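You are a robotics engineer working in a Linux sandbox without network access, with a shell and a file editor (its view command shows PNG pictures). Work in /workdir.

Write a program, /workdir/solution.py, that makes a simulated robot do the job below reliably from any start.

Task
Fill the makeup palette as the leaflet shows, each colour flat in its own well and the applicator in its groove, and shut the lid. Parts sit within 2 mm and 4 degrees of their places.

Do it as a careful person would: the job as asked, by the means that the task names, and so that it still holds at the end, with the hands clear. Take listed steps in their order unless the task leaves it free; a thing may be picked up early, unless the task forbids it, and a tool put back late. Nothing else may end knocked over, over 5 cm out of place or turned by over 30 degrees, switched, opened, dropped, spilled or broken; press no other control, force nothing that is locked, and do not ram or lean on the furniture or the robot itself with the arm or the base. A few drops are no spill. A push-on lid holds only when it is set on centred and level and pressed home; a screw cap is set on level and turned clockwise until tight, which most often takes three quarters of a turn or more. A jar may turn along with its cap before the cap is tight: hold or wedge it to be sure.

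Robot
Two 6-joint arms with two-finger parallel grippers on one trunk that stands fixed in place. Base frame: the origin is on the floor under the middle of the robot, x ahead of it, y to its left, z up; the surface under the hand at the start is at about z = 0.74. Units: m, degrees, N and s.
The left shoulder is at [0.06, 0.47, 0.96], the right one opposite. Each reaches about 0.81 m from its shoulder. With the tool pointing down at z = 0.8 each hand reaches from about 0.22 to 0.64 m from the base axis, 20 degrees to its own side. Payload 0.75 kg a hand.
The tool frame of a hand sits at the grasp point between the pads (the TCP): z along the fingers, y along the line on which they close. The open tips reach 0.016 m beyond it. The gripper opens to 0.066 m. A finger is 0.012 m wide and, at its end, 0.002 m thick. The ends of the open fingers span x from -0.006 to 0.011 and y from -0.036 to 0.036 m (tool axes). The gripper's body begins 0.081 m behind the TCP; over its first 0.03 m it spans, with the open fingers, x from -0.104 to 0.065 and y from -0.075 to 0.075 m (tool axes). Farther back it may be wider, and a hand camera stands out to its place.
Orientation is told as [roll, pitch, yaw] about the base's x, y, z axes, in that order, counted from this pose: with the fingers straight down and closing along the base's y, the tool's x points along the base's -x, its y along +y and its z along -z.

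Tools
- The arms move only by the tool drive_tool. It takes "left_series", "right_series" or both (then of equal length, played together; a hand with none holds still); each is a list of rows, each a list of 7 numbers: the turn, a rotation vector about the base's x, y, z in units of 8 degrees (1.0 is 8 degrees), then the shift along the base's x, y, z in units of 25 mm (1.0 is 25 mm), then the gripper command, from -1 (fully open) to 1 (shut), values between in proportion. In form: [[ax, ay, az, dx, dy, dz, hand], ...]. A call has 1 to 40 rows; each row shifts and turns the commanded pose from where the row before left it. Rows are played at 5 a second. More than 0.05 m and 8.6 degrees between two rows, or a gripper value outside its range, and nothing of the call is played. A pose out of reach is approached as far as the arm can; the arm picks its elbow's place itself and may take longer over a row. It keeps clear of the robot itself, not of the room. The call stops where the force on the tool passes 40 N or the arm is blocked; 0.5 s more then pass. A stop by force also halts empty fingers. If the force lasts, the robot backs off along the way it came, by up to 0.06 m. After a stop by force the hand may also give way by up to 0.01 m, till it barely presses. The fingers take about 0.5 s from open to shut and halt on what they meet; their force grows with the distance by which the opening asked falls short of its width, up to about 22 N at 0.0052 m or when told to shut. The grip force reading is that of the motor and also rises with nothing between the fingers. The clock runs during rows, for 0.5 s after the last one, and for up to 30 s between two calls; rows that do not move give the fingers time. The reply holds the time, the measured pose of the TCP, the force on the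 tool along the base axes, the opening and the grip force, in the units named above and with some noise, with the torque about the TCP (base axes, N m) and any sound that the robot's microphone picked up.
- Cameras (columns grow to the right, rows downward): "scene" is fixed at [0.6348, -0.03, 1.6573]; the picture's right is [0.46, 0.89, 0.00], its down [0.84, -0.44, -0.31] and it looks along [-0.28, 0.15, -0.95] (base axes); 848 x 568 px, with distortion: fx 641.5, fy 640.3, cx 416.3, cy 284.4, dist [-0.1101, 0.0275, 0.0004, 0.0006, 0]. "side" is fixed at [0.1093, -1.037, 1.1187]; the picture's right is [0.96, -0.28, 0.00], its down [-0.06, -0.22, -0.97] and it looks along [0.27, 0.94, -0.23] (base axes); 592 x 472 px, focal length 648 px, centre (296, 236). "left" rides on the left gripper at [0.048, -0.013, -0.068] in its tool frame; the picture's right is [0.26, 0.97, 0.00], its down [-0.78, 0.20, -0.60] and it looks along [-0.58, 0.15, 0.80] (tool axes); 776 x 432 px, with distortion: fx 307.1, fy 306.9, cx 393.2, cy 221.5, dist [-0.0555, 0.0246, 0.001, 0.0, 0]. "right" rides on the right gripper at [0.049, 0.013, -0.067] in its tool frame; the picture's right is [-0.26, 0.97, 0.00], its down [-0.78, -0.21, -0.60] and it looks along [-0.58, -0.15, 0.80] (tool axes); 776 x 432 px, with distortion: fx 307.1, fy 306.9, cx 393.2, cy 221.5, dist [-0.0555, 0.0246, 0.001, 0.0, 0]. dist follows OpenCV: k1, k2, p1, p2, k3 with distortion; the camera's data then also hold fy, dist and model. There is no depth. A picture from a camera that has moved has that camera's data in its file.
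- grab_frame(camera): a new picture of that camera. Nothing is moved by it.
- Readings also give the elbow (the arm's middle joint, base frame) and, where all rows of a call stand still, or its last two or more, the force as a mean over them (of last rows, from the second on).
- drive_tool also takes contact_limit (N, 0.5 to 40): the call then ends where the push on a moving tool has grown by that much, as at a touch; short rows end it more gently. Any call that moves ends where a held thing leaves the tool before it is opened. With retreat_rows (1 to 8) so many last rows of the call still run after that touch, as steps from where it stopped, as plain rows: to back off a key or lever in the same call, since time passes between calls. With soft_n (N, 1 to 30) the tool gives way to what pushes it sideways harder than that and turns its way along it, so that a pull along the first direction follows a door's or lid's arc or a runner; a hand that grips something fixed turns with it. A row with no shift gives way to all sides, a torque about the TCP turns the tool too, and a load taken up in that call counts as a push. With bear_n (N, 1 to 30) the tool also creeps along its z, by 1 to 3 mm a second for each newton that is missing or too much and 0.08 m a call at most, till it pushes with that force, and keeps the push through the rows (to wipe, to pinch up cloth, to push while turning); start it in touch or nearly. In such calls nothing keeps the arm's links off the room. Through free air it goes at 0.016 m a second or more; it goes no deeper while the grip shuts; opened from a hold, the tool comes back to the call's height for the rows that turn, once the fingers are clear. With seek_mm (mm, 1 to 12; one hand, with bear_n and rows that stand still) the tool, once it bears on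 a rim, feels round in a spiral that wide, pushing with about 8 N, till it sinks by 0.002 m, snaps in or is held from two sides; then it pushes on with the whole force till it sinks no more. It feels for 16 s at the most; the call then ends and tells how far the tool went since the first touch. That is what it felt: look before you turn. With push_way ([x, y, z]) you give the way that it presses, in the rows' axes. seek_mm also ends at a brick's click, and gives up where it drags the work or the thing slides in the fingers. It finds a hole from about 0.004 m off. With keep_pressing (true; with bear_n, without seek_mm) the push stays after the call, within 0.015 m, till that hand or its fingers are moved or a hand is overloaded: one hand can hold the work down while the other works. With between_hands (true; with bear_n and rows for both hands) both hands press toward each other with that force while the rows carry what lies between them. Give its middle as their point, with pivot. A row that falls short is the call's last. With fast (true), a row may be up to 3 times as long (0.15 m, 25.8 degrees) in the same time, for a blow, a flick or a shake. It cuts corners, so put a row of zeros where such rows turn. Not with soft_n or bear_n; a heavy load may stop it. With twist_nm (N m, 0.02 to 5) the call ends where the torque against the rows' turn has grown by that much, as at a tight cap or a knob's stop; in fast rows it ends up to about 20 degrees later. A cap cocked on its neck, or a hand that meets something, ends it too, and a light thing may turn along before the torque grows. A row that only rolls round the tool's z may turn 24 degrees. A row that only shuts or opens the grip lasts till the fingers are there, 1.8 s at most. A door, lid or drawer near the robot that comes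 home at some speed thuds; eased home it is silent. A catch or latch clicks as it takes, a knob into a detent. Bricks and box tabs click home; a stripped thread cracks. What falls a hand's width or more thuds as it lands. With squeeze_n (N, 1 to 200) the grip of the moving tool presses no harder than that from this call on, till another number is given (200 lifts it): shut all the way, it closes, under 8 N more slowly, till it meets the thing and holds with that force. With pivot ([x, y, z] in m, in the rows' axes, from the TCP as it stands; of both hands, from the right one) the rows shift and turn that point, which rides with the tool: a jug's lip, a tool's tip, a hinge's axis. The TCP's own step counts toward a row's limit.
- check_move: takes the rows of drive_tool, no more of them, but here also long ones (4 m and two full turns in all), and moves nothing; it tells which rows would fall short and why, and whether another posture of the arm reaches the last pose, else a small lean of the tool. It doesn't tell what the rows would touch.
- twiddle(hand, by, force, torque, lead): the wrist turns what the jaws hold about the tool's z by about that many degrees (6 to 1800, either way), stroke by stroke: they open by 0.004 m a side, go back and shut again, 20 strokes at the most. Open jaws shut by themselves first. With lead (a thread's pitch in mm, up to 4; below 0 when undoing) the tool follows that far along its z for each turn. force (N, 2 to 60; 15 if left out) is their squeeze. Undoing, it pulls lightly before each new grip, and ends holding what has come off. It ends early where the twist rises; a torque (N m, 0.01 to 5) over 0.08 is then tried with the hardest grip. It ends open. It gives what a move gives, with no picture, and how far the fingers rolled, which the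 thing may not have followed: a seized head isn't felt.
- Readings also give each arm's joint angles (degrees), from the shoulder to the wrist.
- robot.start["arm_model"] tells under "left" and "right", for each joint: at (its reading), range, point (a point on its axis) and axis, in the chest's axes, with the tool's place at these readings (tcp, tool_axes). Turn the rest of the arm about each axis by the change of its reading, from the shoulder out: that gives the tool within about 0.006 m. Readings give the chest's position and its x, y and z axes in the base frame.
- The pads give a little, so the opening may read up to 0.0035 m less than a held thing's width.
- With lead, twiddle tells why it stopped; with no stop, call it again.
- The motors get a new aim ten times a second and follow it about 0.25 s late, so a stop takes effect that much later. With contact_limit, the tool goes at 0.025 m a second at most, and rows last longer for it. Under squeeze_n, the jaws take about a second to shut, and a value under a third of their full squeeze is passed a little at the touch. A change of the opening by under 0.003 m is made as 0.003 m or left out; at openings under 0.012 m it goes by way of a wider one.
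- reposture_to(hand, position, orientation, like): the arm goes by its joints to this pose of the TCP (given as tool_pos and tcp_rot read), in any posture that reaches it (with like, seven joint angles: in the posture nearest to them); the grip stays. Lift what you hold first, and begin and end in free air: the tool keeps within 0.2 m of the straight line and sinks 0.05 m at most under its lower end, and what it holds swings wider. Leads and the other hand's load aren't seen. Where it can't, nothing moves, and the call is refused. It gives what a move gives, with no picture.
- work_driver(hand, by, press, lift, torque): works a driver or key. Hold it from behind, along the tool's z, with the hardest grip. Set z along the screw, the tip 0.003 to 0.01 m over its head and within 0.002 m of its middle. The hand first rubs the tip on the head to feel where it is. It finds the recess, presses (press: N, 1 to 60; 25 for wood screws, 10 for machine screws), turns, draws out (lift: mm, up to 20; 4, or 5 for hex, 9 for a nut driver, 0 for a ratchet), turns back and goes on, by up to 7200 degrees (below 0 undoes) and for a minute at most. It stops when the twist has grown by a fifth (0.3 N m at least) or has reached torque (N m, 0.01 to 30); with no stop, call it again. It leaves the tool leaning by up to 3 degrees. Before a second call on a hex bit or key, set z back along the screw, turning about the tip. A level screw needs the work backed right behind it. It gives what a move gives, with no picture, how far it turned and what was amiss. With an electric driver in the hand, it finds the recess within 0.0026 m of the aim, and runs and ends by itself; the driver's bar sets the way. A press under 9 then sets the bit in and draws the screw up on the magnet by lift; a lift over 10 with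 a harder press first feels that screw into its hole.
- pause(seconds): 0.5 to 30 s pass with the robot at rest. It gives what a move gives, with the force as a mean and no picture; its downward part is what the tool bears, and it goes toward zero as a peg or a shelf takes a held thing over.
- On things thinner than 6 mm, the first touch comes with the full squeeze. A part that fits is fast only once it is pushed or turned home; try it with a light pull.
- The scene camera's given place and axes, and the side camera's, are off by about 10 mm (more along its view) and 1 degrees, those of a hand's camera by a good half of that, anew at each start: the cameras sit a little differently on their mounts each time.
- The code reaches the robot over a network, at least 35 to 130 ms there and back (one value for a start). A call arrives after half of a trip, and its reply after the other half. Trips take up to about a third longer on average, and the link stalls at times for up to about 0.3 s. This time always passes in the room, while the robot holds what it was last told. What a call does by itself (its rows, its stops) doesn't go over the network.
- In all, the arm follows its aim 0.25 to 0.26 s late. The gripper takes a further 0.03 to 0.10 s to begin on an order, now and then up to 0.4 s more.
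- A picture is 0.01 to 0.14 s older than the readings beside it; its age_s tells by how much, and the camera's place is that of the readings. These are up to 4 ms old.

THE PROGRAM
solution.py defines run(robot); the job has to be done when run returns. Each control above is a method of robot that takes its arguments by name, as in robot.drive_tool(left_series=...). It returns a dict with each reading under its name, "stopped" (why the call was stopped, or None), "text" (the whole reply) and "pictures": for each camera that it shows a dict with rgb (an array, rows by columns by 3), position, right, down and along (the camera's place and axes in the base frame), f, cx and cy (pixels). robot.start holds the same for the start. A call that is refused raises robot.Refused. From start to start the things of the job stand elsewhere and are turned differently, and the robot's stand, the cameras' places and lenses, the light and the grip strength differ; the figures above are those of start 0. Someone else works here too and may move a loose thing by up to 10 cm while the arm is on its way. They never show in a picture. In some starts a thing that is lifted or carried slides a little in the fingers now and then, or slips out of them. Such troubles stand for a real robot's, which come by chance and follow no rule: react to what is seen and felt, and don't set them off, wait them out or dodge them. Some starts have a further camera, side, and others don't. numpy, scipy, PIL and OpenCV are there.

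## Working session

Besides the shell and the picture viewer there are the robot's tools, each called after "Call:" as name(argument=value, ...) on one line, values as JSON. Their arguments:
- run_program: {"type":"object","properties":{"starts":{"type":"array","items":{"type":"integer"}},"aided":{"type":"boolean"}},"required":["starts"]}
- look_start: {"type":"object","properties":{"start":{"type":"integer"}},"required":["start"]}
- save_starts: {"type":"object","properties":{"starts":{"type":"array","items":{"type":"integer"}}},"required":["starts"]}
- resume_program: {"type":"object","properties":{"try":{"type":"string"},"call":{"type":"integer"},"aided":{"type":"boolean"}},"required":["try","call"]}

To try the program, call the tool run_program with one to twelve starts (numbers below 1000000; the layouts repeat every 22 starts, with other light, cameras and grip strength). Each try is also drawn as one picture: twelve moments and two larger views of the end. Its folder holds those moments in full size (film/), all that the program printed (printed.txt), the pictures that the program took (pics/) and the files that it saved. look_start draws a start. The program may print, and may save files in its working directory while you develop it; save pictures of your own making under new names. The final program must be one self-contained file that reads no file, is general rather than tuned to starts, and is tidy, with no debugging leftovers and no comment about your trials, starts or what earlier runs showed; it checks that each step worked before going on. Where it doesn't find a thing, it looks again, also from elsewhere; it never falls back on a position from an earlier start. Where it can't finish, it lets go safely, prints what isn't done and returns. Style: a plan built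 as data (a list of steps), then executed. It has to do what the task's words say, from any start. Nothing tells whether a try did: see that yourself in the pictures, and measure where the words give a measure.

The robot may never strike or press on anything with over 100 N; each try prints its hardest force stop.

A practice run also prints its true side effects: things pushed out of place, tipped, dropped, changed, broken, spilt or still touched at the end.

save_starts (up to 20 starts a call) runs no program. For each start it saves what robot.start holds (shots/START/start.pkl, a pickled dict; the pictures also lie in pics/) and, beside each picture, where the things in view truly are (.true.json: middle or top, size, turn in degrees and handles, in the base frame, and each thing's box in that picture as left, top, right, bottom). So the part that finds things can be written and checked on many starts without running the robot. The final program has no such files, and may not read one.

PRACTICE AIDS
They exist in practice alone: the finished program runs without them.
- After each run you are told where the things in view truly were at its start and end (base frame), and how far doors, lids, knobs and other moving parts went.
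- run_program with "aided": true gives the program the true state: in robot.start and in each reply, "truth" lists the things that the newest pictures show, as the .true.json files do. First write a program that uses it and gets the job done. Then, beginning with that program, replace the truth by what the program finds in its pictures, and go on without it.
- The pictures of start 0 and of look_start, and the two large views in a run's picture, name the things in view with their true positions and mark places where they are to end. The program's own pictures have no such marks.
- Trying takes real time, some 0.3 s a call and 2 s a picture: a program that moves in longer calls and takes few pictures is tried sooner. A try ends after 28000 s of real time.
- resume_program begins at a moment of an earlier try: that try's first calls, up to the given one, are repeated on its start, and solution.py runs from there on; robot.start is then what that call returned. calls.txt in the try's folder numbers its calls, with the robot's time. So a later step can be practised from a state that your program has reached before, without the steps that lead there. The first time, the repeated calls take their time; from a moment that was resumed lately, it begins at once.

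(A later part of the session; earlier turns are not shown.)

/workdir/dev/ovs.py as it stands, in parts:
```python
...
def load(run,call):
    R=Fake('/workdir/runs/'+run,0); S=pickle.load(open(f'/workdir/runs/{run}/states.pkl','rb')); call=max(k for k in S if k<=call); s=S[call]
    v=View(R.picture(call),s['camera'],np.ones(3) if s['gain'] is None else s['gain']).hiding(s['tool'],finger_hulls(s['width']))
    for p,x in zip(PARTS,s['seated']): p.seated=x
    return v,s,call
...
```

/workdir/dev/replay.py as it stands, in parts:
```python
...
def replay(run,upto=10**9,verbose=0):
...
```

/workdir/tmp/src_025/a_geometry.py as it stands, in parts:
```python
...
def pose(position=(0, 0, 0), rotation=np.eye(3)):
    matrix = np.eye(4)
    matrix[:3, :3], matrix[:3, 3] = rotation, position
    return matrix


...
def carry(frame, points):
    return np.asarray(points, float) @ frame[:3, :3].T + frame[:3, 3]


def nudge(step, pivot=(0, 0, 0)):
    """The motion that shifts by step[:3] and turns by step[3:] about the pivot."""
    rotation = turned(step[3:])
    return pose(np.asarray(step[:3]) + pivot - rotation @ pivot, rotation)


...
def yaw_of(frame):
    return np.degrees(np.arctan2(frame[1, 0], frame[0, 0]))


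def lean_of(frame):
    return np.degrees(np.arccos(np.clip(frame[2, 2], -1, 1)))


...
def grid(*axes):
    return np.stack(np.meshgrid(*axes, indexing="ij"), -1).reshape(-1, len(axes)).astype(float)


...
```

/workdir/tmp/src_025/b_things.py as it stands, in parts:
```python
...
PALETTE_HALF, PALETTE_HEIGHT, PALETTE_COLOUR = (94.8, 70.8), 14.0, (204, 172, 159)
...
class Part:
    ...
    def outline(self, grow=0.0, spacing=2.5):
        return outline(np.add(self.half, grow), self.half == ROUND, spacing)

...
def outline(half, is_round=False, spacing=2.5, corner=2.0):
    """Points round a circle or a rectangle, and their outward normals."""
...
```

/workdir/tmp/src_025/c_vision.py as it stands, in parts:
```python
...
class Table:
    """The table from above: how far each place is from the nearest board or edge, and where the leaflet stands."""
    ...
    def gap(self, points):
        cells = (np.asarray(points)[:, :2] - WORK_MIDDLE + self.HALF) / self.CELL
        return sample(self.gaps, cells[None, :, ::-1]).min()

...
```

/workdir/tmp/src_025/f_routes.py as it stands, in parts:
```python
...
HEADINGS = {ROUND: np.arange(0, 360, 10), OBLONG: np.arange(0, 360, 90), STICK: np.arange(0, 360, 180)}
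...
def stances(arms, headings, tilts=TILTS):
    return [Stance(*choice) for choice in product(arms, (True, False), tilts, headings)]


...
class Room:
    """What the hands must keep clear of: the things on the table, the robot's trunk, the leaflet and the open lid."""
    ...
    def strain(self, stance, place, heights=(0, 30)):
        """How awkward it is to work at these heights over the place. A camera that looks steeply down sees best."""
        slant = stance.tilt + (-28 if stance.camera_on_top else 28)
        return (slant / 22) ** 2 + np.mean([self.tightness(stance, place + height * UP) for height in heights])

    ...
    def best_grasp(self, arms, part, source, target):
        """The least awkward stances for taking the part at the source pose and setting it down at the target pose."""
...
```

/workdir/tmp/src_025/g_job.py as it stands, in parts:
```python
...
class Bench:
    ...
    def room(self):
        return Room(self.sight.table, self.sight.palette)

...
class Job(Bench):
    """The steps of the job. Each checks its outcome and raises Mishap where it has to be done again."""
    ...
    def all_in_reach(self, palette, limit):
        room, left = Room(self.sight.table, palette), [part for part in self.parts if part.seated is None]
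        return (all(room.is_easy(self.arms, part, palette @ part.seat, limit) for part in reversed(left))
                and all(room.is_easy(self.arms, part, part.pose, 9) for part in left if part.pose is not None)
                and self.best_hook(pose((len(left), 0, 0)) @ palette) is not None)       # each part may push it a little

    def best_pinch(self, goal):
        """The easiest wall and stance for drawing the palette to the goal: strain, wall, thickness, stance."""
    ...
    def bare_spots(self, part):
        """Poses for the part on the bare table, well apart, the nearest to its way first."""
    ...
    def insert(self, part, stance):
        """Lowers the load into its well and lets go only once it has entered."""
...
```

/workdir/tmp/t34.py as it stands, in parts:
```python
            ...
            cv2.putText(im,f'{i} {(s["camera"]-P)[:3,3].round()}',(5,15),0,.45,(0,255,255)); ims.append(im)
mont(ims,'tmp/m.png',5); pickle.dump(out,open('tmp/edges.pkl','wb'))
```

```bash
cd /workdir; grep -v "^  " runs/025_start59/debug.txt | grep -v TEXT | grep -n -E "shift|hook|grasp|MISHAP|highlighter" | cut -c1-200 | head -70; cat dev/replay.py
```

```text
7:[38] hook 0.5 ('left', (True, 20, 345), (0, 15))
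8:[38] shift [-22.99 117.78  -0.01   0.    -0.     0.  ] [410.38   8.73] 4.2 [58.  26.  -3.1] left (True, 34, 180)
12:[75] shifted [-0.51 -0.27  0.11 -0.06 -0.08  3.  ]
13:[75] grasp white left [  1.  34. 260.] [  1.  34. 242.] 4.7 [357.46 -52.99 756.87]
24:[133] grasp yellow left [  1.  26. 230.] [  1.  26. 222.] 4.2 [363.74 -18.25 756.99]
25:[152] MISHAP Mishap("the fingers don't get round the yellow")
27:[155] grasp yellow left [  1.  34. 280.] [  1.  34. 232.] 6.1 [363.74 -18.25 756.99]
35:[196] grasp orange left [  1.  10. 240.] [  1.  10. 172.] 2.7 [368.43  17.11 757.09]
43:[236] grasp red left [  1.  34. 250.] [  1.  34. 252.] 0.7 [394.51 -58.87 756.94]
51:[274] grasp purple left [  1.  26. 290.] [  1.  26. 253.] 0.1 [400.02 -23.89 757.21]
60:[322] grasp blue left [  1.  26. 290.] [  1.  26. 253.] 0.2 [404.56  11.95 757.  ]
68:[369] grasp green left [  1.  34. 280.] [  1.  34. 273.] 0.7 [431.43 -64.79 757.18]
76:[407] grasp brown left [  1.  26. 300.] [  1.  26. 283.] 0.2 [437.27 -28.95 757.04]
88:[473] grasp black left [  1.  26. 290.] [  1.  26. 273.] 0.2 [441.95   6.11 757.34]
96:[517] hook 0.5 ('left', (True, 20, 0), (0, 15))
97:[517] MISHAP Mishap('no hand can bring the highlighter to its well')
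98:[518] hook 0.5 ('left', (True, 20, 0), (0, 15))
99:[518] MISHAP Mishap('no hand can bring the highlighter to its well')
100:[519] hook 0.5 ('left', (True, 20, 0), (0, 15))
101:[519] MISHAP Mishap('no hand can bring the highlighter to its well')
102:[520] hook 0.5 ('left', (True, 20, 0), (0, 15))
103:[520] MISHAP Mishap('no hand can bring the highlighter to its well')
104:[521] hook 0.5 ('left', (True, 20, 0), (0, 15))
105:[521] MISHAP Mishap('no hand can bring the highlighter to its well')
106:[522] hook 0.5 ('left', (True, 20, 0), (0, 15))
107:[522] MISHAP Mishap('no hand can bring the highlighter to its well')
108:[523] hook 0.5 ('left', (True, 20, 0), (0, 15))
109:[523] MISHAP Mishap('no hand can bring the highlighter to its well')
110:[524] hook 0.5 ('left', (True, 20, 0), (0, 15))
111:[524] MISHAP Mishap('no hand can bring the highlighter to its well')
112:[524] grasp blusher right [ 1. 26. 95.] [ 1. 26. 83.] 0.9 [412.9   63.82 757.19]
122:[564] MISHAP Mishap("the blusher doesn't lie flat in its well")
125:[572] grasp blusher left [  1.  26. 263.] [  1.  26. 240.] 0.6 [350. 180. 748.]
128:[618] grasp blusher left [  1.  26. 240.] [  1.  26. 263.] 0.2 [412.28  63.89 757.15]
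137:[657] grasp bronzer right [ 1. 34. 95.] [ 1. 34. 82.] 0.9 [450.14  59.01 756.87]
147:[712] hook 0.5 ('left', (True, 20, 345), (0, 15))
148:[712] grasp applicator right [  1.  18. 182.] [ 1. 18. 82.] 3.4 [470.84  -1.9  756.98]
156:[756] hook 0.5 ('left', (True, 20, 345), (0, 15))
157:[756] MISHAP Mishap('no hand can bring the highlighter to its well')
158:[758] hook 0.5 ('left', (True, 20, 345), (0, 15))
159:[758] MISHAP Mishap('no hand can bring the highlighter to its well')
160:[760] hook 0.5 ('left', (True, 20, 345), (0, 15))
161:[760] MISHAP Mishap('no hand can bring the highlighter to its well')
162:[762] hook 0.5 ('left', (True, 20, 345), (0, 15))
163:[762] MISHAP Mishap('no hand can bring the highlighter to its well')
164:[764] hook 0.5 ('left', (True, 20, 345), (0, 15))
165:[764] MISHAP Mishap('no hand can bring the highlighter to its well')
166:[766] hook 0.5 ('left', (True, 20, 345), (0, 15))
167:[766] MISHAP Mishap('no hand can bring the highlighter to its well')
168:[768] hook 0.5 ('left', (True, 20, 345), (0, 15))
169:[768] MISHAP Mishap('no hand can bring the highlighter to its well')
170:[770] hook 0.5 ('left', (True, 20, 345), (0, 15))
171:[770] MISHAP Mishap('no hand can bring the highlighter to its well')
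"""replay(run, upto): re-runs a try's own solution.py against its logged replies; returns its globals (JOB) when call `upto` has been answered."""
import pickle,glob,os,re,numpy as np
from PIL import Image
class Stop(BaseException): pass
class Fake:
    class Refused(Exception): pass
    def __init__(s,run,upto):
        s.L=pickle.load(open(run+'/log.pkl','rb')); s.i=0; s.upto=upto; s.run=run
        s.files=[f for f in sorted(glob.glob(run+'/pics/*.png'),key=lambda f:int(os.path.basename(f).split('_')[0])) if not os.path.basename(f).startswith('000_')]
        s.grabs=[i for i,e in enumerate(s.L) if e[0]=='grab_frame']
        s.start=s.L[0][2]
        for c,p in s.start['pictures'].items(): p['rgb']=np.array(Image.open(f'{run}/pics/000_{c}.png').convert('RGB'))
    def picture(s,i):
        p=dict(list(s.L[i][2]['pictures'].values())[0]); p['rgb']=np.array(Image.open(s.files[s.grabs.index(i)]).convert('RGB')); return p
    def __getattr__(s,n):
        def g(**k):
            if s.i>=s.upto or s.i+1>=len(s.L): raise Stop
            s.i+=1; m,_,d=s.L[s.i]; assert m==n,(s.i,m,n)
            d=dict(d); d.setdefault('text','')
            if n=='grab_frame': d['pictures']={k['camera']:s.picture(s.i)}
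            return d
        return g
def replay(run,upto=10**9,verbose=0):
    src=open(run+'/solution.py').read(); src=src[:src.index('import pickle as _pickle')]
    G={'__name__':'sol'}; exec(compile(src,'sol','exec'),G)
    G['dbg']=lambda *a,level=1: print(f'[{R.i}]',*a) if level<=verbose else None
    import traceback,types; G['_tb']=traceback; G['ROBOT']=types.SimpleNamespace(truth={}); G['print']=lambda *a:None
    init=G['Job'].__init__
    def keep(self,r): init(self,r); G['JOB']=self
    G['Job'].__init__=keep
    R=Fake(run,upto); G['R']=R
    try: G['run'](R)
    except Stop: pass
    except Exception as e: print('raised',repr(e))
    return G
```

```bash
cd /workdir; cat > tmp/u1.py <<'E'
import sys; sys.path.insert(0,'dev')
from replay import *
import time
t=time.time(); G=replay('runs/025_start59',518); print(time.time()-t)
J=G['JOB']; globals().update({k:v for k,v in G.items() if not k.startswith('__')})
np.set_printoptions(suppress=True,precision=1,linewidth=200)
for p in J.parts: print(p.name, None if p.pose is None else (p.pose[:3,3], round(yaw_of(p.pose),1), round(lean_of(p.pose),1)), p.seated is not None)
p=J.parts[9]; room=J.room; seat=J.sight.palette@p.seat
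print('seat',seat[:3,3],yaw_of(seat))
for name,fr in (('source',p.pose),('seat',seat)):
    for s in stances(J.arms,yaw_of(fr)+HEADINGS[p.half]):
        st=room.strain(s,fr[:3,3])
        if st<1e3: print(name,s.arm.name,s[1:3],round(s.heading%360),round(st,1))
print([ (s[:2,3],yaw_of(s)) for s in J.bare_spots(p)[::6]])
import cv2
g=J.sight.table.gaps; cv2.imwrite('tmp/m.png',cv2.resize(np.uint8(np.clip(g*4,0,255))[::-1,::-1],None,fx=3,fy=3))
E
python3 tmp/u1.py
```

```text
71.99012017250061
```

```bash
cd /workdir; sed -i "s/^J=G\['JOB'\]; globals().update({k:v for k,v in G.items() if not k.startswith('__')})/J=G['JOB']; globals().update({k:v for k,v in G.items() if not k.startswith('__') and k!='print'})/" tmp/u1.py; python3 tmp/u1.py
```

```text
73.72693634033203
white None True
yellow None True
orange None True
red None True
purple None True
blue None True
green None True
brown None True
black None True
highlighter (array([ 517.7, -163.5,  764. ]), np.float64(95.7), np.float64(0.0)) False
blusher (array([ 462.8, -165.2,  764. ]), np.float64(94.7), np.float64(0.0)) False
bronzer (array([ 572.9, -161.7,  764. ]), np.float64(94.7), np.float64(0.0)) False
applicator (array([ 520.3, -228.7,  764. ]), np.float64(1.6), np.float64(0.0)) False
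seat [377.2  68.2 757. ] 82.99674783937039
source right (True, 10) 96 0.7
source right (True, 10) 186 2.0
source right (True, 10) 276 0.8
source right (True, 10) 6 0.7
source right (True, 18) 96 0.2
source right (True, 18) 276 1.8
source right (True, 18) 6 0.2
source right (True, 26) 96 0.0
source right (True, 26) 6 0.0
source right (True, 34) 96 0.1
source right (True, 34) 6 0.6
source right (True, 40) 96 0.3
source right (True, 40) 6 1.0
source right (False, 10) 96 3.0
source right (False, 10) 186 3.4
source right (False, 10) 276 3.0
source right (False, 10) 6 3.0
source right (False, 18) 96 4.4
source right (False, 18) 276 5.3
source right (False, 18) 6 4.4
source right (False, 26) 96 6.0
source right (False, 26) 6 6.0
source right (False, 34) 96 7.9
source right (False, 34) 6 8.4
source right (False, 40) 96 9.6
source right (False, 40) 6 10.3
seat left (True, 10) 173 1.0
seat left (True, 18) 173 0.5
seat left (True, 26) 173 1.5
seat left (False, 10) 173 4.6
seat left (False, 18) 173 4.6
seat left (False, 26) 173 6.8
[(array([550., -40.]), np.float64(0.0)), (array([ 370., -140.]), np.float64(0.0)), (array([550.,  60.]), np.float64(0.0)), (array([290.,  40.]), np.float64(0.0)), (array([ 290., -160.]), np.float64(0.0)), (array([ 350., -220.]), np.float64(0.0)), (array([370., 180.]), np.float64(0.0)), (array([290., 140.]), np.float64(0.0)), (array([ 410., -300.]), np.float64(0.0)), (array([ 490., -320.]), np.float64(0.0)), (array([ 290., -280.]), np.float64(0.0)), (array([310., 240.]), np.float64(0.0))]
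```

```bash
cd /workdir; ls -d runs/*_start15 runs/*_start37; for r in runs/024_start37 $(ls -d runs/*_start15 | tail -1); do echo $r; grep -v "^  " $r/debug.txt | grep -v TEXT | grep -E "shift|hook|grasp (high|blush|bronz|appl|white)|MISHAP" | cut -c1-160 | head -20; done; cat > tmp/u2.py <<'E'
import sys; sys.path.insert(0,'dev')
from replay import *
import time,pickle
run=sys.argv[1]
G=replay(run,38+int(sys.argv[2]) if len(sys.argv)>2 else 38)
J=G['JOB']
pickle.dump(dict(errors=[a.errors for a in J.arms],reading=[a.reading for a in J.arms],palette=J.sight.palette,poses=[p.pose for p in J.parts],table=J.sight.table.__dict__),open('tmp/st_%s.pkl'%run.split('start')[-1],'wb'))
E
python3 tmp/u2.py runs/025_start59; python3 tmp/u2.py runs/024_start37; ls tmp/st_*; cat dev/mk.py | head -30
```

```text
runs/014_start15
runs/015_start15
runs/016_start15
runs/024_start37
runs/024_start37
[38] hook 0.5 ('left', (True, 20, 345), (0, 15))
[38] shift [-23.34 117.71   0.11  -0.    -0.     0.  ] [410.67   8.85] 4.2 [58.  26.  -3.1] left (True, 34, 180)
[75] shifted [-1.72 -1.41  0.1   0.02 -0.08  1.93]
[75] grasp white left [  1.  34. 260.] [  1.  34. 241.] 4.7 [357.33 -53.12 756.96]
[475] grasp highlighter right [ 1. 34. 94.] [ 1. 34. 60.] 3.0 [550.  20. 748.]
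[511] grasp highlighter left [  1.  34. 330.] [  1.  34. 390.] 2.3 [390. 340. 748.]
[517] MISHAP Mishap('the highlighter is not where it was')
[534] grasp highlighter left [  1.  34. 331.] [ 1. 34. 90.] 3.1 [390. 340. 748.]
[576] grasp highlighter left [ 1. 18. 90.] [  1.  18. 172.] 1.8 [378.45  70.21 756.81]
[581] MISHAP Mishap('the highlighter is not where it was')
[584] grasp highlighter left [  1.  18. 270.] [  1.  18. 172.] 2.7 [378.45  70.21 756.81]
[625] grasp blusher right [ 1. 26. 94.] [ 1. 26. 82.] 1.0 [414.1   63.5  756.86]
[667] grasp bronzer right [ 1. 34. 95.] [ 1. 34. 82.] 0.8 [448.63  58.72 756.91]
[724] hook 0.5 ('left', (True, 20, 345), (0, 15))
[724] grasp applicator right [  1.  18. 182.] [ 1. 18. 82.] 3.7 [470.83  -0.54 756.95]
[809] hook 0.5 ('left', (True, 20, 345), (0, 15))
runs/016_start15
[19] MISHAP Mishap('the palette is not where it was')
[53] shift [ -3.82 101.91   0.21  -0.    -0.    -0.  ] [400.62  16.33] 0.5 [-35.  -66.   -3.1] right (True, 34, 0)
[90] shifted [ 6.04  2.64  0.19  0.1  -0.09 -1.35]
[90] grasp white left [  1.  34. 260.] [  1.  34. 225.] 4.8 [339.54 -31.71 757.27]
[429] grasp highlighter right [ 1. 34. 93.] [ 1. 34. 60.] 1.8 [530.  20. 748.]
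[478] grasp highlighter left [  1.  26. 330.] [  1.  26. 166.] 5.8 [369.5   87.34 757.35]
[522] grasp blusher right [ 1. 26. 93.] [ 1. 26. 76.] 1.4 [404.42  78.19 757.16]
[563] grasp bronzer right [ 1. 34. 94.] [ 1. 34. 77.] 0.8 [437.83  67.27 757.15]
[614] grasp applicator right [  1.  18. 181.] [ 1. 18. 77.] 3.3 [452.12   3.99 757.62]
[747] hook 0.1 left (True, 20, 345) 0
tmp/st_37.pkl
tmp/st_59.pkl
exec(open('/workdir/dev/x1.py').read().split("if __name__")[0])
def mk(s):
    arms,parts,W,view,found,tr=setup(s); job=Job(arms[0].robot)
    for p,q in zip(job.parts,parts): p.pose=q.pose
    job.sight.palette=W; job.sight.palette_is_sure=True
    job.sight.table=Table(view,W,np.median([p.pose[0,3] for p in parts if p.pose is not None])+55)
    n=int((np.min([p.pose[0,3] for p in parts if p.pose is not None])-45-70)/4)
    x=70+4.*np.arange(n); job.sight.table.gaps[:n]=np.clip(np.minimum(x-245,70+4*n+15-x),0,200)[:,None]
    job.survey=lambda:None
    return job,W
```

```bash
cd /workdir; cat > dev/state.py <<'E'
import pickle,types,glob,numpy as np
from PIL import Image
src=''.join(open(f).read() for f in sorted(glob.glob('/workdir/src/[a-z]_*.py'))); exec(src)
def dbg(*a,level=1): pass
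np.set_printoptions(suppress=True,precision=1,linewidth=200,legacy='1.25')
def state(n):
    d=pickle.load(open(f'/workdir/tmp/st_{n}.pkl','rb')); run=sorted(glob.glob(f'/workdir/runs/*_start{n}'))[-1]
    L=pickle.load(open(run+'/log.pkl','rb')); r=types.SimpleNamespace(start=L[0][2])
    job=Job(r)
    for a,e,rd in zip(job.arms,d['errors'],d['reading']): a.errors=e; a.reading=rd
    for p,q in zip(job.parts,d['poses']): p.pose=q
    job.sight.palette=d['palette']; job.sight.palette_is_sure=True
    t=Table.__new__(Table); t.__dict__=d['table']; job.sight.table=t
    job.survey=lambda *a,**k:None
    return job
E
cat > tmp/u3.py <<'E'
exec(open('dev/state.py').read())
import sys,time
from multiprocessing import Pool
job=state(sys.argv[1]); start=job.sight.palette; rim=outline(PALETTE_HALF,spacing=8)[0]
print(start[:3,3],yaw_of(start))
def f(move):
    way=[nudge(share*move,start[:3,3])@start for share in np.linspace(.2,1,5)]
    if min(job.sight.table.gap(carry(fr,rim)) for fr in way)<=9: return None
    P=way[-1]
    if not job.all_in_reach(P,6): return None
    room=Room(job.sight.table,P)
    return [room.best_grasp(job.arms,p,p.pose,P@p.seat).strain for p in job.parts], job.best_pinch(P)[0]
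moves=grid(np.arange(-180,41,20),np.arange(-60,61,20),[0],[0],[0],(0,-12,12,-24,24))
t=time.time()
with Pool() as pool: R=pool.map(f,moves,1)
print(time.time()-t)
for m,r in zip(moves,R):
    if r: print(m[[0,1,5]],np.array(r[0]),round(r[1],1))
E
nproc; python3 tmp/u3.py 59
```

```text
2
[530.4   8.7 753.9] 78.95612527511402
153.45998692512512
[-180.  -40.   24.] [4.5 3.3 1.9 0.7 0.4 0.4 0.8 0.4 0.3 3.8 0.6 0.5 2.4] 4.8
[-180.  -20.    0.] [4.5 3.5 1.8 0.4 0.4 0.4 0.6 0.4 0.3 inf 0.9 0.6 3.2] 4.2
[-180.  -20.  -12.] [4.6 3.  2.2 0.5 0.4 0.4 0.5 0.4 0.3 inf 3.2 1.3 3.8] 4.2
[-180.  -20.   12.] [4.2 2.9 1.6 0.5 0.4 0.4 0.6 0.4 0.3 7.5 0.7 0.5 2.8] 4.8
[-180.  -20.  -24.] [ 4.7  2.6  2.6  0.5  0.4  0.4  0.5  0.4  0.3  inf  8.5 10.2  3.2] 4.2
[-180.  -20.   24.] [3.9 2.6 1.3 0.6 0.4 0.4 0.6 0.4 0.3 5.  0.6 0.5 2.5] 4.9
[-180.    0.    0.] [3.8 2.2 1.4 0.4 0.4 0.4 0.4 0.4 0.3 inf 1.  0.7 3.2] 4.2
[-180.    0.  -12.] [ 3.7  2.2  1.5  0.4  0.4  0.4  0.4  0.4  0.3  inf 11.2  1.9  4.2] 4.2
[-180.    0.   12.] [3.6 2.1 1.1 0.4 0.4 0.4 0.5 0.4 0.3 inf 0.7 0.5 2.9] 4.8
[-180.    0.  -24.] [ 2.7  2.1  1.7  0.4  0.4  0.4  0.4  0.4  0.3  inf  5.  12.2  7.8] 4.2
[-180.    0.   24.] [3.3 1.8 0.8 0.4 0.4 0.4 0.5 0.4 0.3 inf 0.6 0.5 2.6] 5.1
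[-180.   20.    0.] [2.9 1.3 0.9 0.4 0.4 0.3 0.4 0.4 0.3 inf 1.  0.7 3.3] 4.2
[-180.   20.  -12.] [2.6 1.3 1.2 0.4 0.4 0.3 0.3 0.4 0.3 inf 5.2 2.2 4.7] 4.2
[-180.   20.   12.] [2.8 1.4 0.7 0.4 0.4 0.3 0.4 0.4 0.3 inf 0.8 0.6 3. ] 4.9
[-160.  -40.   24.] [4.8 3.6 2.3 0.9 0.4 0.4 1.1 0.5 0.3 4.  0.6 0.4 2.4] 4.8
[-160.  -20.    0.] [4.7 3.9 2.6 0.6 0.4 0.4 0.7 0.4 0.3 inf 0.9 0.6 3.1] 4.2
[-160.  -20.   12.] [4.6 3.5 2.1 0.6 0.4 0.4 0.7 0.4 0.3 inf 0.7 0.5 2.8] 4.6
[-160.  -20.   24.] [ 4.3  3.1  1.7  0.7  0.4  0.4  0.7  0.4  0.3 13.4  0.6  0.5  2.5] 4.8
[-160.    0.    0.] [4.3 2.8 1.6 0.4 0.4 0.3 0.5 0.4 0.3 inf 0.9 0.7 3.2] 4.2
[-160.    0.  -12.] [4.5 2.6 1.9 0.4 0.4 0.3 0.5 0.4 0.3 inf 3.1 1.4 3.9] 4.2
[-160.    0.   12.] [4.1 2.7 1.4 0.5 0.4 0.3 0.5 0.4 0.3 inf 0.7 0.6 2.9] 4.7
[-160.    0.  -24.] [ 3.3  2.5  2.2  0.4  0.4  0.3  0.4  0.4  0.3  inf 12.2 12.4  7.8] 4.2
[-160.    0.   24.] [3.7 2.3 1.2 0.5 0.4 0.3 0.5 0.4 0.3 inf 0.6 0.7 2.9] 4.9
[-160.   20.    0.] [3.6 1.9 1.4 0.4 0.3 0.3 0.4 0.4 0.3 inf 1.  0.8 3.3] 4.2
[-140.  -40.   24.] [5.  4.1 2.9 1.1 0.4 0.4 1.3 0.5 0.3 5.6 0.6 0.5 2.5] 4.8
[-140.  -20.    0.] [4.8 4.5 3.2 0.9 0.4 0.3 0.9 0.5 0.3 inf 0.9 0.6 3.1] 4.2
[-140.  -20.   12.] [4.7 4.  2.8 0.7 0.4 0.3 0.9 0.4 0.3 inf 0.7 0.5 2.8] 4.5
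[-140.  -20.   24.] [4.7 3.5 2.1 0.8 0.4 0.4 0.9 0.4 0.3 inf 0.6 0.7 2.8] 4.8
[-140.    0.    0.] [4.6 3.7 2.2 0.5 0.4 0.3 0.6 0.4 0.3 inf 0.9 0.7 3.2] 4.2
[-140.    0.  -12.] [4.7 3.4 2.8 0.6 0.4 0.3 0.5 0.4 0.3 inf 2.5 1.2 3.7] 4.2
[-140.    0.   12.] [4.5 3.5 2.  0.5 0.3 0.3 0.6 0.4 0.3 inf 0.7 0.7 3. ] 4.5
[-140.    0.  -24.] [ 4.8  2.7  2.9  0.7  0.4  0.4  0.4  0.4  0.3  inf 13.4 13.6  7.8] 4.2
[-140.    0.   24.] [4.2 2.9 1.5 0.6 0.3 0.3 0.7 0.4 0.3 inf 0.7 1.  5.1] 4.8
[-140.   20.    0.] [4.2 2.6 1.5 0.4 0.3 0.3 0.5 0.4 0.3 inf 1.2 0.9 3.4] 4.2
[-120.  -20.   12.] [4.9 4.5 3.5 1.1 0.4 0.3 1.1 0.5 0.3 inf 0.7 0.7 2.9] 4.4
[-120.  -20.   24.] [4.9 4.1 2.8 1.  0.4 0.3 1.2 0.5 0.3 inf 0.6 1.  5. ] 4.8
[-120.    0.    0.] [4.7 4.3 2.9 0.8 0.4 0.3 0.8 0.4 0.3 inf 1.  0.8 3.3] 4.2
[-120.    0.  -12.] [4.8 4.7 3.  0.8 0.5 0.3 0.6 0.4 0.3 inf 2.1 1.1 3.6] 4.2
[-120.    0.   12.] [4.7 4.  2.7 0.7 0.3 0.3 0.8 0.4 0.3 inf 0.9 1.  4.3] 4.4
[-120.    0.   24.] [4.6 3.5 2.1 0.7 0.3 0.3 0.9 0.4 0.3 inf 0.9 2.1 6.2] 4.8
[-120.   20.    0.] [4.6 3.4 2.1 0.4 0.3 0.3 0.5 0.4 0.3 inf 1.6 1.3 4.1] 4.2
[-100.  -20.   12.] [5.4 4.7 4.1 1.9 0.6 0.4 1.6 0.6 0.4 inf 0.8 1.  4.3] 4.3
[-100.  -20.   24.] [5.2 4.5 3.4 1.4 0.4 0.4 1.6 0.6 0.4 inf 0.9 2.  6.4] 4.7
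[-100.    0.    0.] [5.  4.6 4.1 1.2 0.5 0.3 0.9 0.5 0.3 inf 1.3 1.2 4. ] 4.2
[-100.    0.  -12.] [5.3 4.8 4.3 1.3 0.7 0.4 0.9 0.5 0.4 inf 2.  1.1 3.6] 4.2
[-100.    0.   12.] [4.8 4.5 3.5 1.  0.4 0.3 1.  0.5 0.3 inf 1.3 2.1 6. ] 4.3
[-100.    0.   24.] [ 4.8  4.   2.8  0.9  0.4  0.3  1.1  0.4  0.3  inf  1.7 23.7  7.9] 4.8
[-80. -20.  12.] [6.6 4.9 4.5 2.6 0.9 0.4 2.4 0.8 0.5 inf 1.2 2.1 6. ] 4.2
[-80. -20.  24.] [ 6.   4.8  4.   2.5  0.6  0.4  2.8  0.8  0.4  inf  1.5 22.   inf] 4.5
[-80.   0.   0.] [5.7 4.8 4.6 2.  0.7 0.4 1.3 0.6 0.4 inf 1.9 2.2 6.1] 4.2
[-80.   0. -12.] [7.2 5.3 4.9 2.5 1.1 0.7 1.6 0.7 0.4 inf 2.1 1.5 4.1] 4.2
[-80.   0.  12.] [5.3 4.7 4.1 1.8 0.5 0.3 1.4 0.6 0.4 inf 1.9 3.7 6.6] 4.2
[-80.   0.  24.] [ 5.1  4.5  3.4  1.3  0.4  0.3  1.5  0.6  0.4  inf  2.6 30.   inf] 4.6
[-60. -20.  12.] [inf 5.4 4.7 4.2 1.6 0.6 3.3 1.1 0.7 inf 1.9 inf 6.8] 4.2
[-60. -20.  24.] [ 7.6  5.1  4.5  3.8  0.9  0.5  3.6  1.1  0.6  inf  2.6 28.6  inf] 4.4
[-60.   0.   0.] [inf 5.3 4.8 3.5 1.4 0.7 2.4 0.9 0.5 inf 2.5 3.6 6.4] 4.2
[-60.   0. -12.] [inf 7.7 5.7 5.1 2.6 1.3 2.5 1.6 0.6 inf 2.5 2.5 7.2] 4.3
[-60.   0.  12.] [6.6 4.9 4.5 2.5 0.9 0.4 2.2 0.8 0.5 inf 3.4 inf inf] 4.2
[-60.   0.  24.] [6.  4.8 4.  2.3 0.6 0.4 2.5 0.8 0.4 inf 5.  inf inf] 4.4
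[-40.   0.  24.] [7.6 5.1 4.5 3.7 0.9 0.5 3.5 1.1 0.6 inf inf inf inf] 4.4
[-40.  20.  12.] [6.7 4.9 4.6 2.5 0.9 0.4 2.1 0.7 0.5 inf inf inf inf] 4.2
```

```bash
cd /workdir; show(){ awk -v a=$2 -v b=$3 '{l=$0; sub(/^ +/,"",l); n=substr(l,2,index(l,"]")-2)+0; if(n>=a&&n<=b) print}' runs/025_start$1/debug.txt | grep -v -E "TEXT|arrived|route|palette fit|hover" | cut -c1-210; }; echo == 50; show 50 53 73; echo == 60; show 60 60 81; echo == 59; show 59 542 564
```

```text
== 50
  [53] held [(0.83, 19, array([ 0.13,  0.63, -2.32, -0.01,  0.01, -0.  ])), (0.91, 21, array([ -0.88,  -0.35,  -0.26,  -0.01, -10.08,  -0.01]))]
  [53] palette 1.0 187 [ 0.51 -1.25  0.35 -0.01  0.   -0.34]
  [55] held [(1.0, 23, array([-0.7 , -1.03,  2.65,  0.04, -0.11,  0.  ])), (1.0, 23, array([-0.88, -0.88,  1.98,  0.02, -7.65,  0.03]))]
  [55] palette 0.99 155 [ 0.12 -0.37 -0.14 -0.07 -0.06 -0.01]
  [55] sink [ -3.48  -3.05 -10.16] [-0.26  0.75 -0.22 -0.04 -0.06  0.01]
  [56] sink [ 0.66  1.37 -3.78] [ 0.22  0.77  0.05 -0.39 -0.09  0.13]
  [57] sink [ 0.07  1.56 -3.3 ] [ 0.2   0.9  -0.96 -0.1  -0.09  0.24]
  [58] sink [-0.6  -0.2  -3.09] [ 0.2   0.82 -0.69 -0.12 -0.16  0.25]
  [59] sink [ 0.93  0.99 -0.43] [ 0.17  0.9  -0.46  0.06  0.09  0.07]
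  [60] sink [ 0.28 -0.11 -0.99] [ 0.2   0.85 -0.86 -0.27 -0.12  0.15]
  [61] sink [ 0.23 -0.29 -1.1 ] [ 0.17  0.93 -0.91 -0.13 -0.12  0.04]
  [62] sink [ 0.12 -0.83 -1.19] [ 0.16  1.   -0.93 -0.18 -0.06  0.09]
  [63] sink [ 0.27 -0.93  0.49] [-0.28  0.9  -0.27 -0.08  0.25  0.06]
  [63] press 3.1 [-0.28  0.9  -0.27 -0.08  0.25  0.06]
  [64] press 0.87 [-0.24  0.68 -0.42 -0.38 -0.35  0.4 ]
  [65] press 0.47 [-0.23  0.73 -0.36 -0.4  -0.39  0.46]
  [65] press 0.47 [-0.23  0.73 -0.36 -0.4  -0.39  0.46]
[65] pressed: free 4.4 at [ 0.16  0.9  -3.91]
[65] TRUTH white eyeshadow pan [-0.62 -0.05  6.  ] tilt 1 yaw -30.0 palette [0.464, -0.099, 0.748] -97.0
[67] at release: [ 0.26 -0.54 -4.53]
[67] TRUTH white eyeshadow pan [1.36 0.19 6.  ] tilt 2 yaw -29.0 palette [0.464, -0.099, 0.748] -97.0
[71] palette 0.93 201 [-2.35  0.48  0.67  0.27 -0.41 -0.04]
  [73] palette 1.0 239 [ 0.03 -0.1  -1.02 -0.47  0.56  0.17]
[73] lie white 1.0 80 [  2.04   0.66   1.98   0.42 -17.49   0.  ] highest 5.9
[73] TRUTH white eyeshadow pan [ 3.47 -0.56  6.  ] tilt 16 yaw -26.0 palette [0.466, -0.097, 0.748] -97.0
[73] MISHAP Mishap("the white doesn't lie flat in its well")
== 60
  [60] sink [-1.41 -0.21 -2.26] [ 0.09  0.87  0.43  0.1   0.08 -0.12]
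  [61] sink [ 0.72 -0.03  0.49] [ 0.16  0.85  0.19 -0.25  0.44  0.09]
  [61] press -0.44 [ 0.16  0.85  0.19 -0.25  0.44  0.09]
  [61] press -0.44 [ 0.16  0.85  0.19 -0.25  0.44  0.09]
  [61] press -0.44 [ 0.16  0.85  0.19 -0.25  0.44  0.09]
  [61] press -0.44 [ 0.16  0.85  0.19 -0.25  0.44  0.09]
[61] pressed: free 0.8 at [-1.02  0.05 -1.29]
[61] TRUTH white eyeshadow pan [ 0.79 -1.46  8.  ] tilt 0 yaw -28.0 palette [0.449, -0.112, 0.748] -93.0
[63] at release: [-0.29  4.71 -1.18]
[63] TRUTH white eyeshadow pan [-4.26 -0.73  8.  ] tilt 0 yaw -26.0 palette [0.449, -0.112, 0.748] -93.0
  [65] held [(0.96, 24, array([-0.06, -0.07,  0.84,  0.  , -0.02, -0.  ])), (0.96, 24, array([-0.1 , -0.07,  0.78,  0.  , -1.15,  0.  ]))]
  [65] palette 1.0 123 [-0.15  0.1  -0.01  0.07  0.03  0.  ]
  [65] sink [ -2.21  -3.99 -11.21] [-0.26 -0.73 -0.27 -0.02  0.31  0.26]
  [66] sink [-0.69  1.17 -6.99] [-0.18  0.48  0.33 -0.21  0.07  0.25]
  [67] sink [-0.44  2.08 -5.56] [ 0.28  0.68 -0.84  0.14  0.15 -0.23]
  [68] sink [-0.21  1.79 -4.53] [ 0.37  0.82 -1.01  0.02  0.16 -0.17]
  [69] sink [-0.51  1.5  -3.54] [ 0.47  0.83 -1.04  0.01  0.1  -0.07]
  [70] sink [-0.74 -1.12 -3.26] [ 0.41  0.63 -0.53 -0.02 -0.11 -0.06]
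  [71] sink [ 0.9   0.08 -1.86] [ 0.34  0.64  0.13 -0.11 -0.29  0.02]
  [72] sink [ 0.69 -1.78 -2.21] [-0.14  0.71 -0.74 -0.07  0.15  0.06]
  [73] sink [ 0.94 -0.46 -0.38] [-0.24  0.62 -0.17  0.31  0.25 -0.19]
  [73] press 0.42 [-0.24  0.62 -0.17  0.31  0.25 -0.19]
  [73] press 0.42 [-0.24  0.62 -0.17  0.31  0.25 -0.19]
  [73] press 0.42 [-0.24  0.62 -0.17  0.31  0.25 -0.19]
  [73] press 0.42 [-0.24  0.62 -0.17  0.31  0.25 -0.19]
[73] pressed: free 0.8 at [-1.24  0.48 -0.42]
[73] TRUTH white eyeshadow pan [-0.21 -1.51  9.  ] tilt 1 yaw -28.0 palette [0.449, -0.112, 0.748] -93.0
[75] at release: [-1.04 -1.46 -1.4 ]
[75] TRUTH white eyeshadow pan [ 1.73 -0.41  8.  ] tilt 1 yaw -26.0 palette [0.449, -0.112, 0.748] -93.0
  [79] palette 1.0 171 [-1.12  0.2  -0.01 -0.04 -0.15  0.12]
  [81] palette 1.0 218 [-0.01 -0.15  0.01 -0.05 -0.2  -0.03]
[81] lie white 0.99 79 [  2.79   0.5    2.51   0.01 -20.17  -0.  ] highest 7.0
[81] TRUTH white eyeshadow pan [ 4.73 -0.25  7.  ] tilt 18 yaw -26.0 palette [0.449, -0.111, 0.748] -93.0
[81] MISHAP Mishap("the white doesn't lie flat in its well")
== 59
[542] grip [1.15 0.01 0.12] now [ 0.74  0.16 -0.13] width 24.6
[545] held [(0.59, 23, array([ 0.17, -0.05,  1.27,  0.01,  0.02, -0.07])), (0.59, 23, array([ 0.19, -0.06,  1.49,  0.01,  0.74, -0.08]))]
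  [545] palette 1.0 250 [ 0.03  0.62  0.17 -0.04  0.26  0.07]
[547] held [(0.53, 24, array([ 8.8 , -0.2 ,  0.75,  0.01,  0.01,  0.02])), (0.53, 24, array([ 8.82, -0.21,  0.81,  0.01,  0.46,  0.03]))]
  [547] palette 0.99 196 [-0.03 -0.04  0.01  0.2   0.02 -0.02]
  [547] sink [ -2.08 -11.88  -9.02] [ 0.23  0.82 -0.44  0.13  0.03 -0.42]
  [548] sink [-0.47 -5.12 -0.68] [-0.26  0.78  0.09  0.13  0.27  0.17]
  [549] sink [-0.11 -4.66 -0.23] [-0.36  0.8   0.49 -0.12  0.25  0.15]
  [550] sink [ 0.06 -4.55  0.5 ] [-0.48  0.85  0.61 -0.46  0.63  0.4 ]
  [551] sink [ 0.17 -2.92  0.6 ] [-0.52  0.97  0.84 -0.55  0.41  0.32]
  [552] sink [-0.05 -2.42  1.71] [-0.62  1.03  0.72 -0.58  0.89  0.31]
  [552] press 1.32 [-0.62  1.03  0.72 -0.58  0.89  0.31]
  [553] press 1.38 [-0.5   1.19  0.14 -0.46  0.05  0.31]
  [554] press 1.38 [-0.49  1.39  0.03 -0.46  0.03  0.32]
  [555] press 0.99 [-0.48  1.45  0.13 -0.45 -0.05  0.3 ]
[556] pressed: free 3.8 at [ 0.51  1.04 -3.05]
[556] TRUTH blusher pan [-8.37  0.09  6.  ] tilt 8 yaw -180.0 palette [0.419, 0.005, 0.748] 83.0
[558] at release: [-0.3   1.62 -2.73]
[558] TRUTH blusher pan [-7.38  0.22  6.  ] tilt 7 yaw -180.0 palette [0.419, 0.005, 0.748] 83.0
  [562] palette 1.0 384 [-0.32  0.29 -0.13  0.02 -0.15 -0.04]
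  [564] palette 1.0 411 [-0.01  0.18  0.03 -0.05 -0.03 -0.02]
[564] lie blusher 0.99 131 [-6.68  0.18  3.22  2.1   8.24  0.03] highest 6.8
[564] TRUTH blusher pan [-7.38  0.22  6.  ] tilt 7 yaw -180.0 palette [0.419, 0.005, 0.748] 83.0
[564] MISHAP Mishap("the blusher doesn't lie flat in its well")
```

```bash
cd /workdir; show(){ awk -v a=$2 -v b=$3 '{l=$0; sub(/^ +/,"",l); n=substr(l,2,index(l,"]")-2)+0; if(n>=a&&n<=b) print}' runs/025_start$1/debug.txt | grep -v -E "TEXT|arrived|route|palette fit|hover| press " | cut -c1-190; }; echo == 55; show 55 600 690; echo == 65; show 65 598 622;  cat dev/pic.py | head -20
```

```text
== 55
  [600] sink [ 0.66  0.89 -0.26] [-0.14  0.7   0.38  0.07 -0.25  0.02]
[604] pressed: free 5.4 at [ 2.78  1.32 -1.24]
[604] TRUTH applicator [-1.32  4.06  8.  ] tilt 0 yaw 2.0 palette [0.514, -0.008, 0.748] -96.0
[606] at release: [-0.97  5.15 -1.43]
[606] TRUTH applicator [-4.88 -0.33  8.  ] tilt 0 yaw 4.0 palette [0.514, -0.008, 0.748] -96.0
[608] held [(0.69, 31, array([ 1.11, -0.09,  1.78,  0.03,  0.01, -0.46])), (0.69, 31, array([ 1.12, -0.1 ,  1.68,  0.03,  0.17, -0.49]))]
  [608] palette 1.0 262 [ 0.15  0.14  0.1   0.03 -0.01 -0.03]
  [608] sink [ 0.35  1.65 -6.1 ] [-0.27 -0.77  0.39 -0.09 -0.09  0.38]
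  [609] sink [-1.85 -0.02 -9.  ] [ 0.23  0.81 -0.31 -0.11 -0.05  0.05]
  [610] sink [-2.97 -0.81 -9.2 ] [ 0.29  1.03 -0.29 -0.01  0.31 -0.03]
  [611] sink [-0.06  1.64 -5.1 ] [ 0.38  0.98  0.28 -0.06  0.04  0.2 ]
  [612] sink [ 0.14  0.58 -2.8 ] [ 0.37  0.83 -0.35  0.06  0.01  0.02]
  [613] sink [ 0.13  0.47 -2.81] [ 0.37  1.   -0.53  0.09  0.04 -0.11]
  [614] sink [ 0.14  0.28 -2.7 ] [ 0.36  1.1  -0.57  0.07 -0.03 -0.02]
  [615] sink [ 0.58  0.52 -1.61] [ 0.36  1.14 -0.68  0.06 -0.08  0.  ]
  [616] sink [ 0.05 -0.43 -0.61] [ 0.32  1.09 -0.64  0.07  0.06 -0.04]
  [617] sink [ 0.05 -0.63 -0.61] [ 0.3   1.12 -0.61  0.08  0.03 -0.07]
  [618] sink [ 0.04 -0.83 -0.61] [ 0.29  1.14 -0.57  0.09  0.   -0.09]
  [619] sink [1.46 0.2  0.79] [-0.16  1.06  0.18  0.06 -0.28 -0.06]
  [620] sink [-0.36 -0.59  0.59] [-0.23  1.03 -0.5   0.17 -0.06 -0.12]
[624] pressed: free 5.4 at [ 2.9   3.09 -1.8 ]
[624] TRUTH applicator [-4.3   3.75  8.  ] tilt 0 yaw 2.0 palette [0.514, -0.008, 0.748] -96.0
[626] at release: [-1.88  6.55 -3.89]
[626] TRUTH applicator [-6.87 -0.54  6.  ] tilt 3 yaw 2.0 palette [0.514, -0.008, 0.748] -96.0
  [630] palette 1.0 294 [-0.17 -0.06  0.01 -0.06  0.14  0.08]
  [632] palette 0.98 369 [ 0.04 -0.31 -0.17 -0.08 -0.06 -0.  ]
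[632] lie applicator 1.0 90 [-6.65 -0.52  1.98 -0.    4.15  0.9 ] highest 5.6
[632] TRUTH applicator [-6.87 -0.54  5.  ] tilt 3 yaw 2.0 palette [0.514, -0.008, 0.748] -96.0
[632] MISHAP Mishap("the applicator doesn't lie flat in its well")
  [635] palette 1.0 347 [-0.02  0.54 -0.19  0.09  0.07  0.05]
  [637] palette 1.0 291 [-0.26 -0.01  0.3  -0.03 -0.27 -0.06]
[637] lie applicator 1.0 68 [-7.6  -0.72  1.87 -0.    2.27  1.01] highest 3.9
[637] TRUTH applicator [-6.87 -0.54  5.  ] tilt 3 yaw 2.0 palette [0.514, -0.008, 0.748] -96.0
[640] grasp applicator left [  1.  26. -95.] [  1.  26. 240.] 0.4 [350.   0. 748.]
[644] part applicator 0.78 found [-0.25  0.11  0.46] lean 2.2 residual [ 0.    0.   -0.   -0.01  0.01 -0.  ] z 759.4
[646] MISHAP Mishap('the applicator is not where it was')
[650] applicator None
[669] MISHAP Mishap('the applicator is nowhere to be seen')
  [672] palette 0.97 385 [-0.19  0.19 -0.13 -0.13  0.13  0.11]
  [674] palette 1.0 371 [ 0.13 -0.16 -0.06  0.11  0.14 -0.04]
[674] lie applicator 0.89 59 [-7.51 -0.72  1.57 -0.    2.39  1.04] highest 3.6
[674] TRUTH applicator [-6.87 -0.54  5.  ] tilt 3 yaw 2.0 palette [0.514, -0.008, 0.748] -96.0
[677] grasp applicator right [ 1. 26. 85.] [  1.  26. 120.] 0.5 [350.   0. 748.]
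[681] part applicator 0.77 found [ 0.48 -0.02  0.01] lean 2.6 residual [ 0.01  0.    0.01  0.    0.03 -0.  ] z 758.6
  [683] part applicator 0.93 found [0.06 0.16 0.28] lean 2.9 residual [ 0.11  0.1   0.15 -0.16  0.19 -0.01] z 758.8
  [684] sink [ 3.13  0.42 -8.33] [-0.3   0.81  0.16  0.07  0.01 -0.14]
  [685] sink [ 0.52 -1.06 -9.33] [-0.42  0.91 -0.16  0.55 -0.33 -0.58]
  [686] sink [ 0.64 -0.31 -6.82] [-0.5   0.92 -0.23  0.63 -0.3  -0.64]
  [687] sink [-0.66  0.08 -5.42] [-0.48  0.86 -0.13  0.61 -0.28 -0.61]
  [688] sink [-1.35 -1.69 -5.95] [-0.04  0.89 -0.06  0.12  0.09 -0.42]
  [689] sink [ 2.11  1.76 -0.82] [-0.02  0.89  0.02 -0.02  0.18 -0.31]
  [690] sink [ 0.16 -0.57 -2.72] [-0.03  0.83 -0.19  0.12 -0.26 -0.35]
== 65
[600] held [(0.57, 26, array([ 0.63, -0.42, -2.23,  0.04, -0.09, -0.42])), (0.72, 33, array([-5.15, -0.19, -1.98,  0.01, -9.87,  0.78]))]
  [600] palette 0.94 261 [ 0.11  0.28  0.51 -0.07  0.29 -0.13]
  [602] held [(0.76, 35, array([ 0.89,  0.09,  0.89,  0.01,  0.06, -0.2 ])), (0.74, 35, array([ 1.04, -0.03, -0.24, -0.  ,  1.62, -0.38]))]
  [602] palette 0.96 204 [ 0.04  0.13  0.    0.05  0.01 -0.04]
  [602] sink [ 1.55  2.83 -5.53] [-0.24  0.84  0.33  0.35 -0.2  -0.47]
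  [603] sink [-1.2   0.04 -4.35] [ 0.2   0.71 -0.23 -0.06  0.03 -0.02]
  [604] sink [-0.07  0.6  -3.15] [ 0.26  0.75  0.37 -0.19  0.06  0.32]
  [605] sink [ 0.85  0.5  -2.64] [ 0.18  0.88 -0.48  0.24  0.04 -0.32]
  [606] sink [ 0.04 -0.35 -2.34] [ 0.18  0.81 -0.36  0.12  0.05 -0.15]
  [607] sink [-0.06 -0.55 -2.14] [ 0.17  0.87 -0.33  0.13  0.05 -0.17]
  [608] sink [ 0.3  -0.64 -1.04] [-0.26  0.8  -0.3  -0.07  0.02  0.04]
  [609] sink [ 0.35 -0.62 -0.63] [-0.2   0.8  -0.24 -0.07 -0.18  0.17]
  [610] sink [ 0.5  -0.62  0.77] [-0.2   0.68 -0.25 -0.33 -0.13  0.39]
[614] pressed: free 5.0 at [ 0.71  0.87 -3.51]
[614] TRUTH applicator [-0.87 -0.71  5.  ] tilt 2 yaw 0.0 palette [0.447, -0.041, 0.748] -94.0
[616] at release: [ 0.33  4.09 -3.21]
[616] TRUTH applicator [-2.87 -0.84  5.  ] tilt 3 yaw 1.0 palette [0.447, -0.04, 0.748] -94.0
  [620] palette 0.96 322 [-0.53  0.44  0.13 -0.01 -0.03 -0.11]
  [622] palette 1.0 268 [-0.18 -0.13 -0.07 -0.09  0.02 -0.05]
[622] lie applicator 1.0 68 [-3.6  -0.16  2.   -0.    2.03  0.66] highest 3.8
[622] TRUTH applicator [-2.87 -0.84  5.  ] tilt 3 yaw 1.0 palette [0.447, -0.04, 0.748] -94.0
[622] MISHAP Mishap("the applicator doesn't lie flat in its well")
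"""pic.py run:call ... -> montage of the pictures of these calls"""
import sys; sys.path.append('/workdir/dev'); from replay import *; from mont import mont; import cv2
ims=[]
for a in sys.argv[1:]:
    if a.isdigit(): call=int(a)
    else: run,call=a.split(':'); call=int(call); R=Fake('/workdir/runs/'+run,0)
    call=max(i for i in R.grabs if i<=call); im=R.picture(call)['rgb'][:,:,::-1].copy(); f=520/im.shape[1]
    im=cv2.resize(im,None,fx=f,fy=f,interpolation=cv2.INTER_AREA); cv2.putText(im,f'{run}:{call}',(5,15),0,.5,(0,255,255)); ims.append(im)
mont(ims,'tmp/m.png',3)
```

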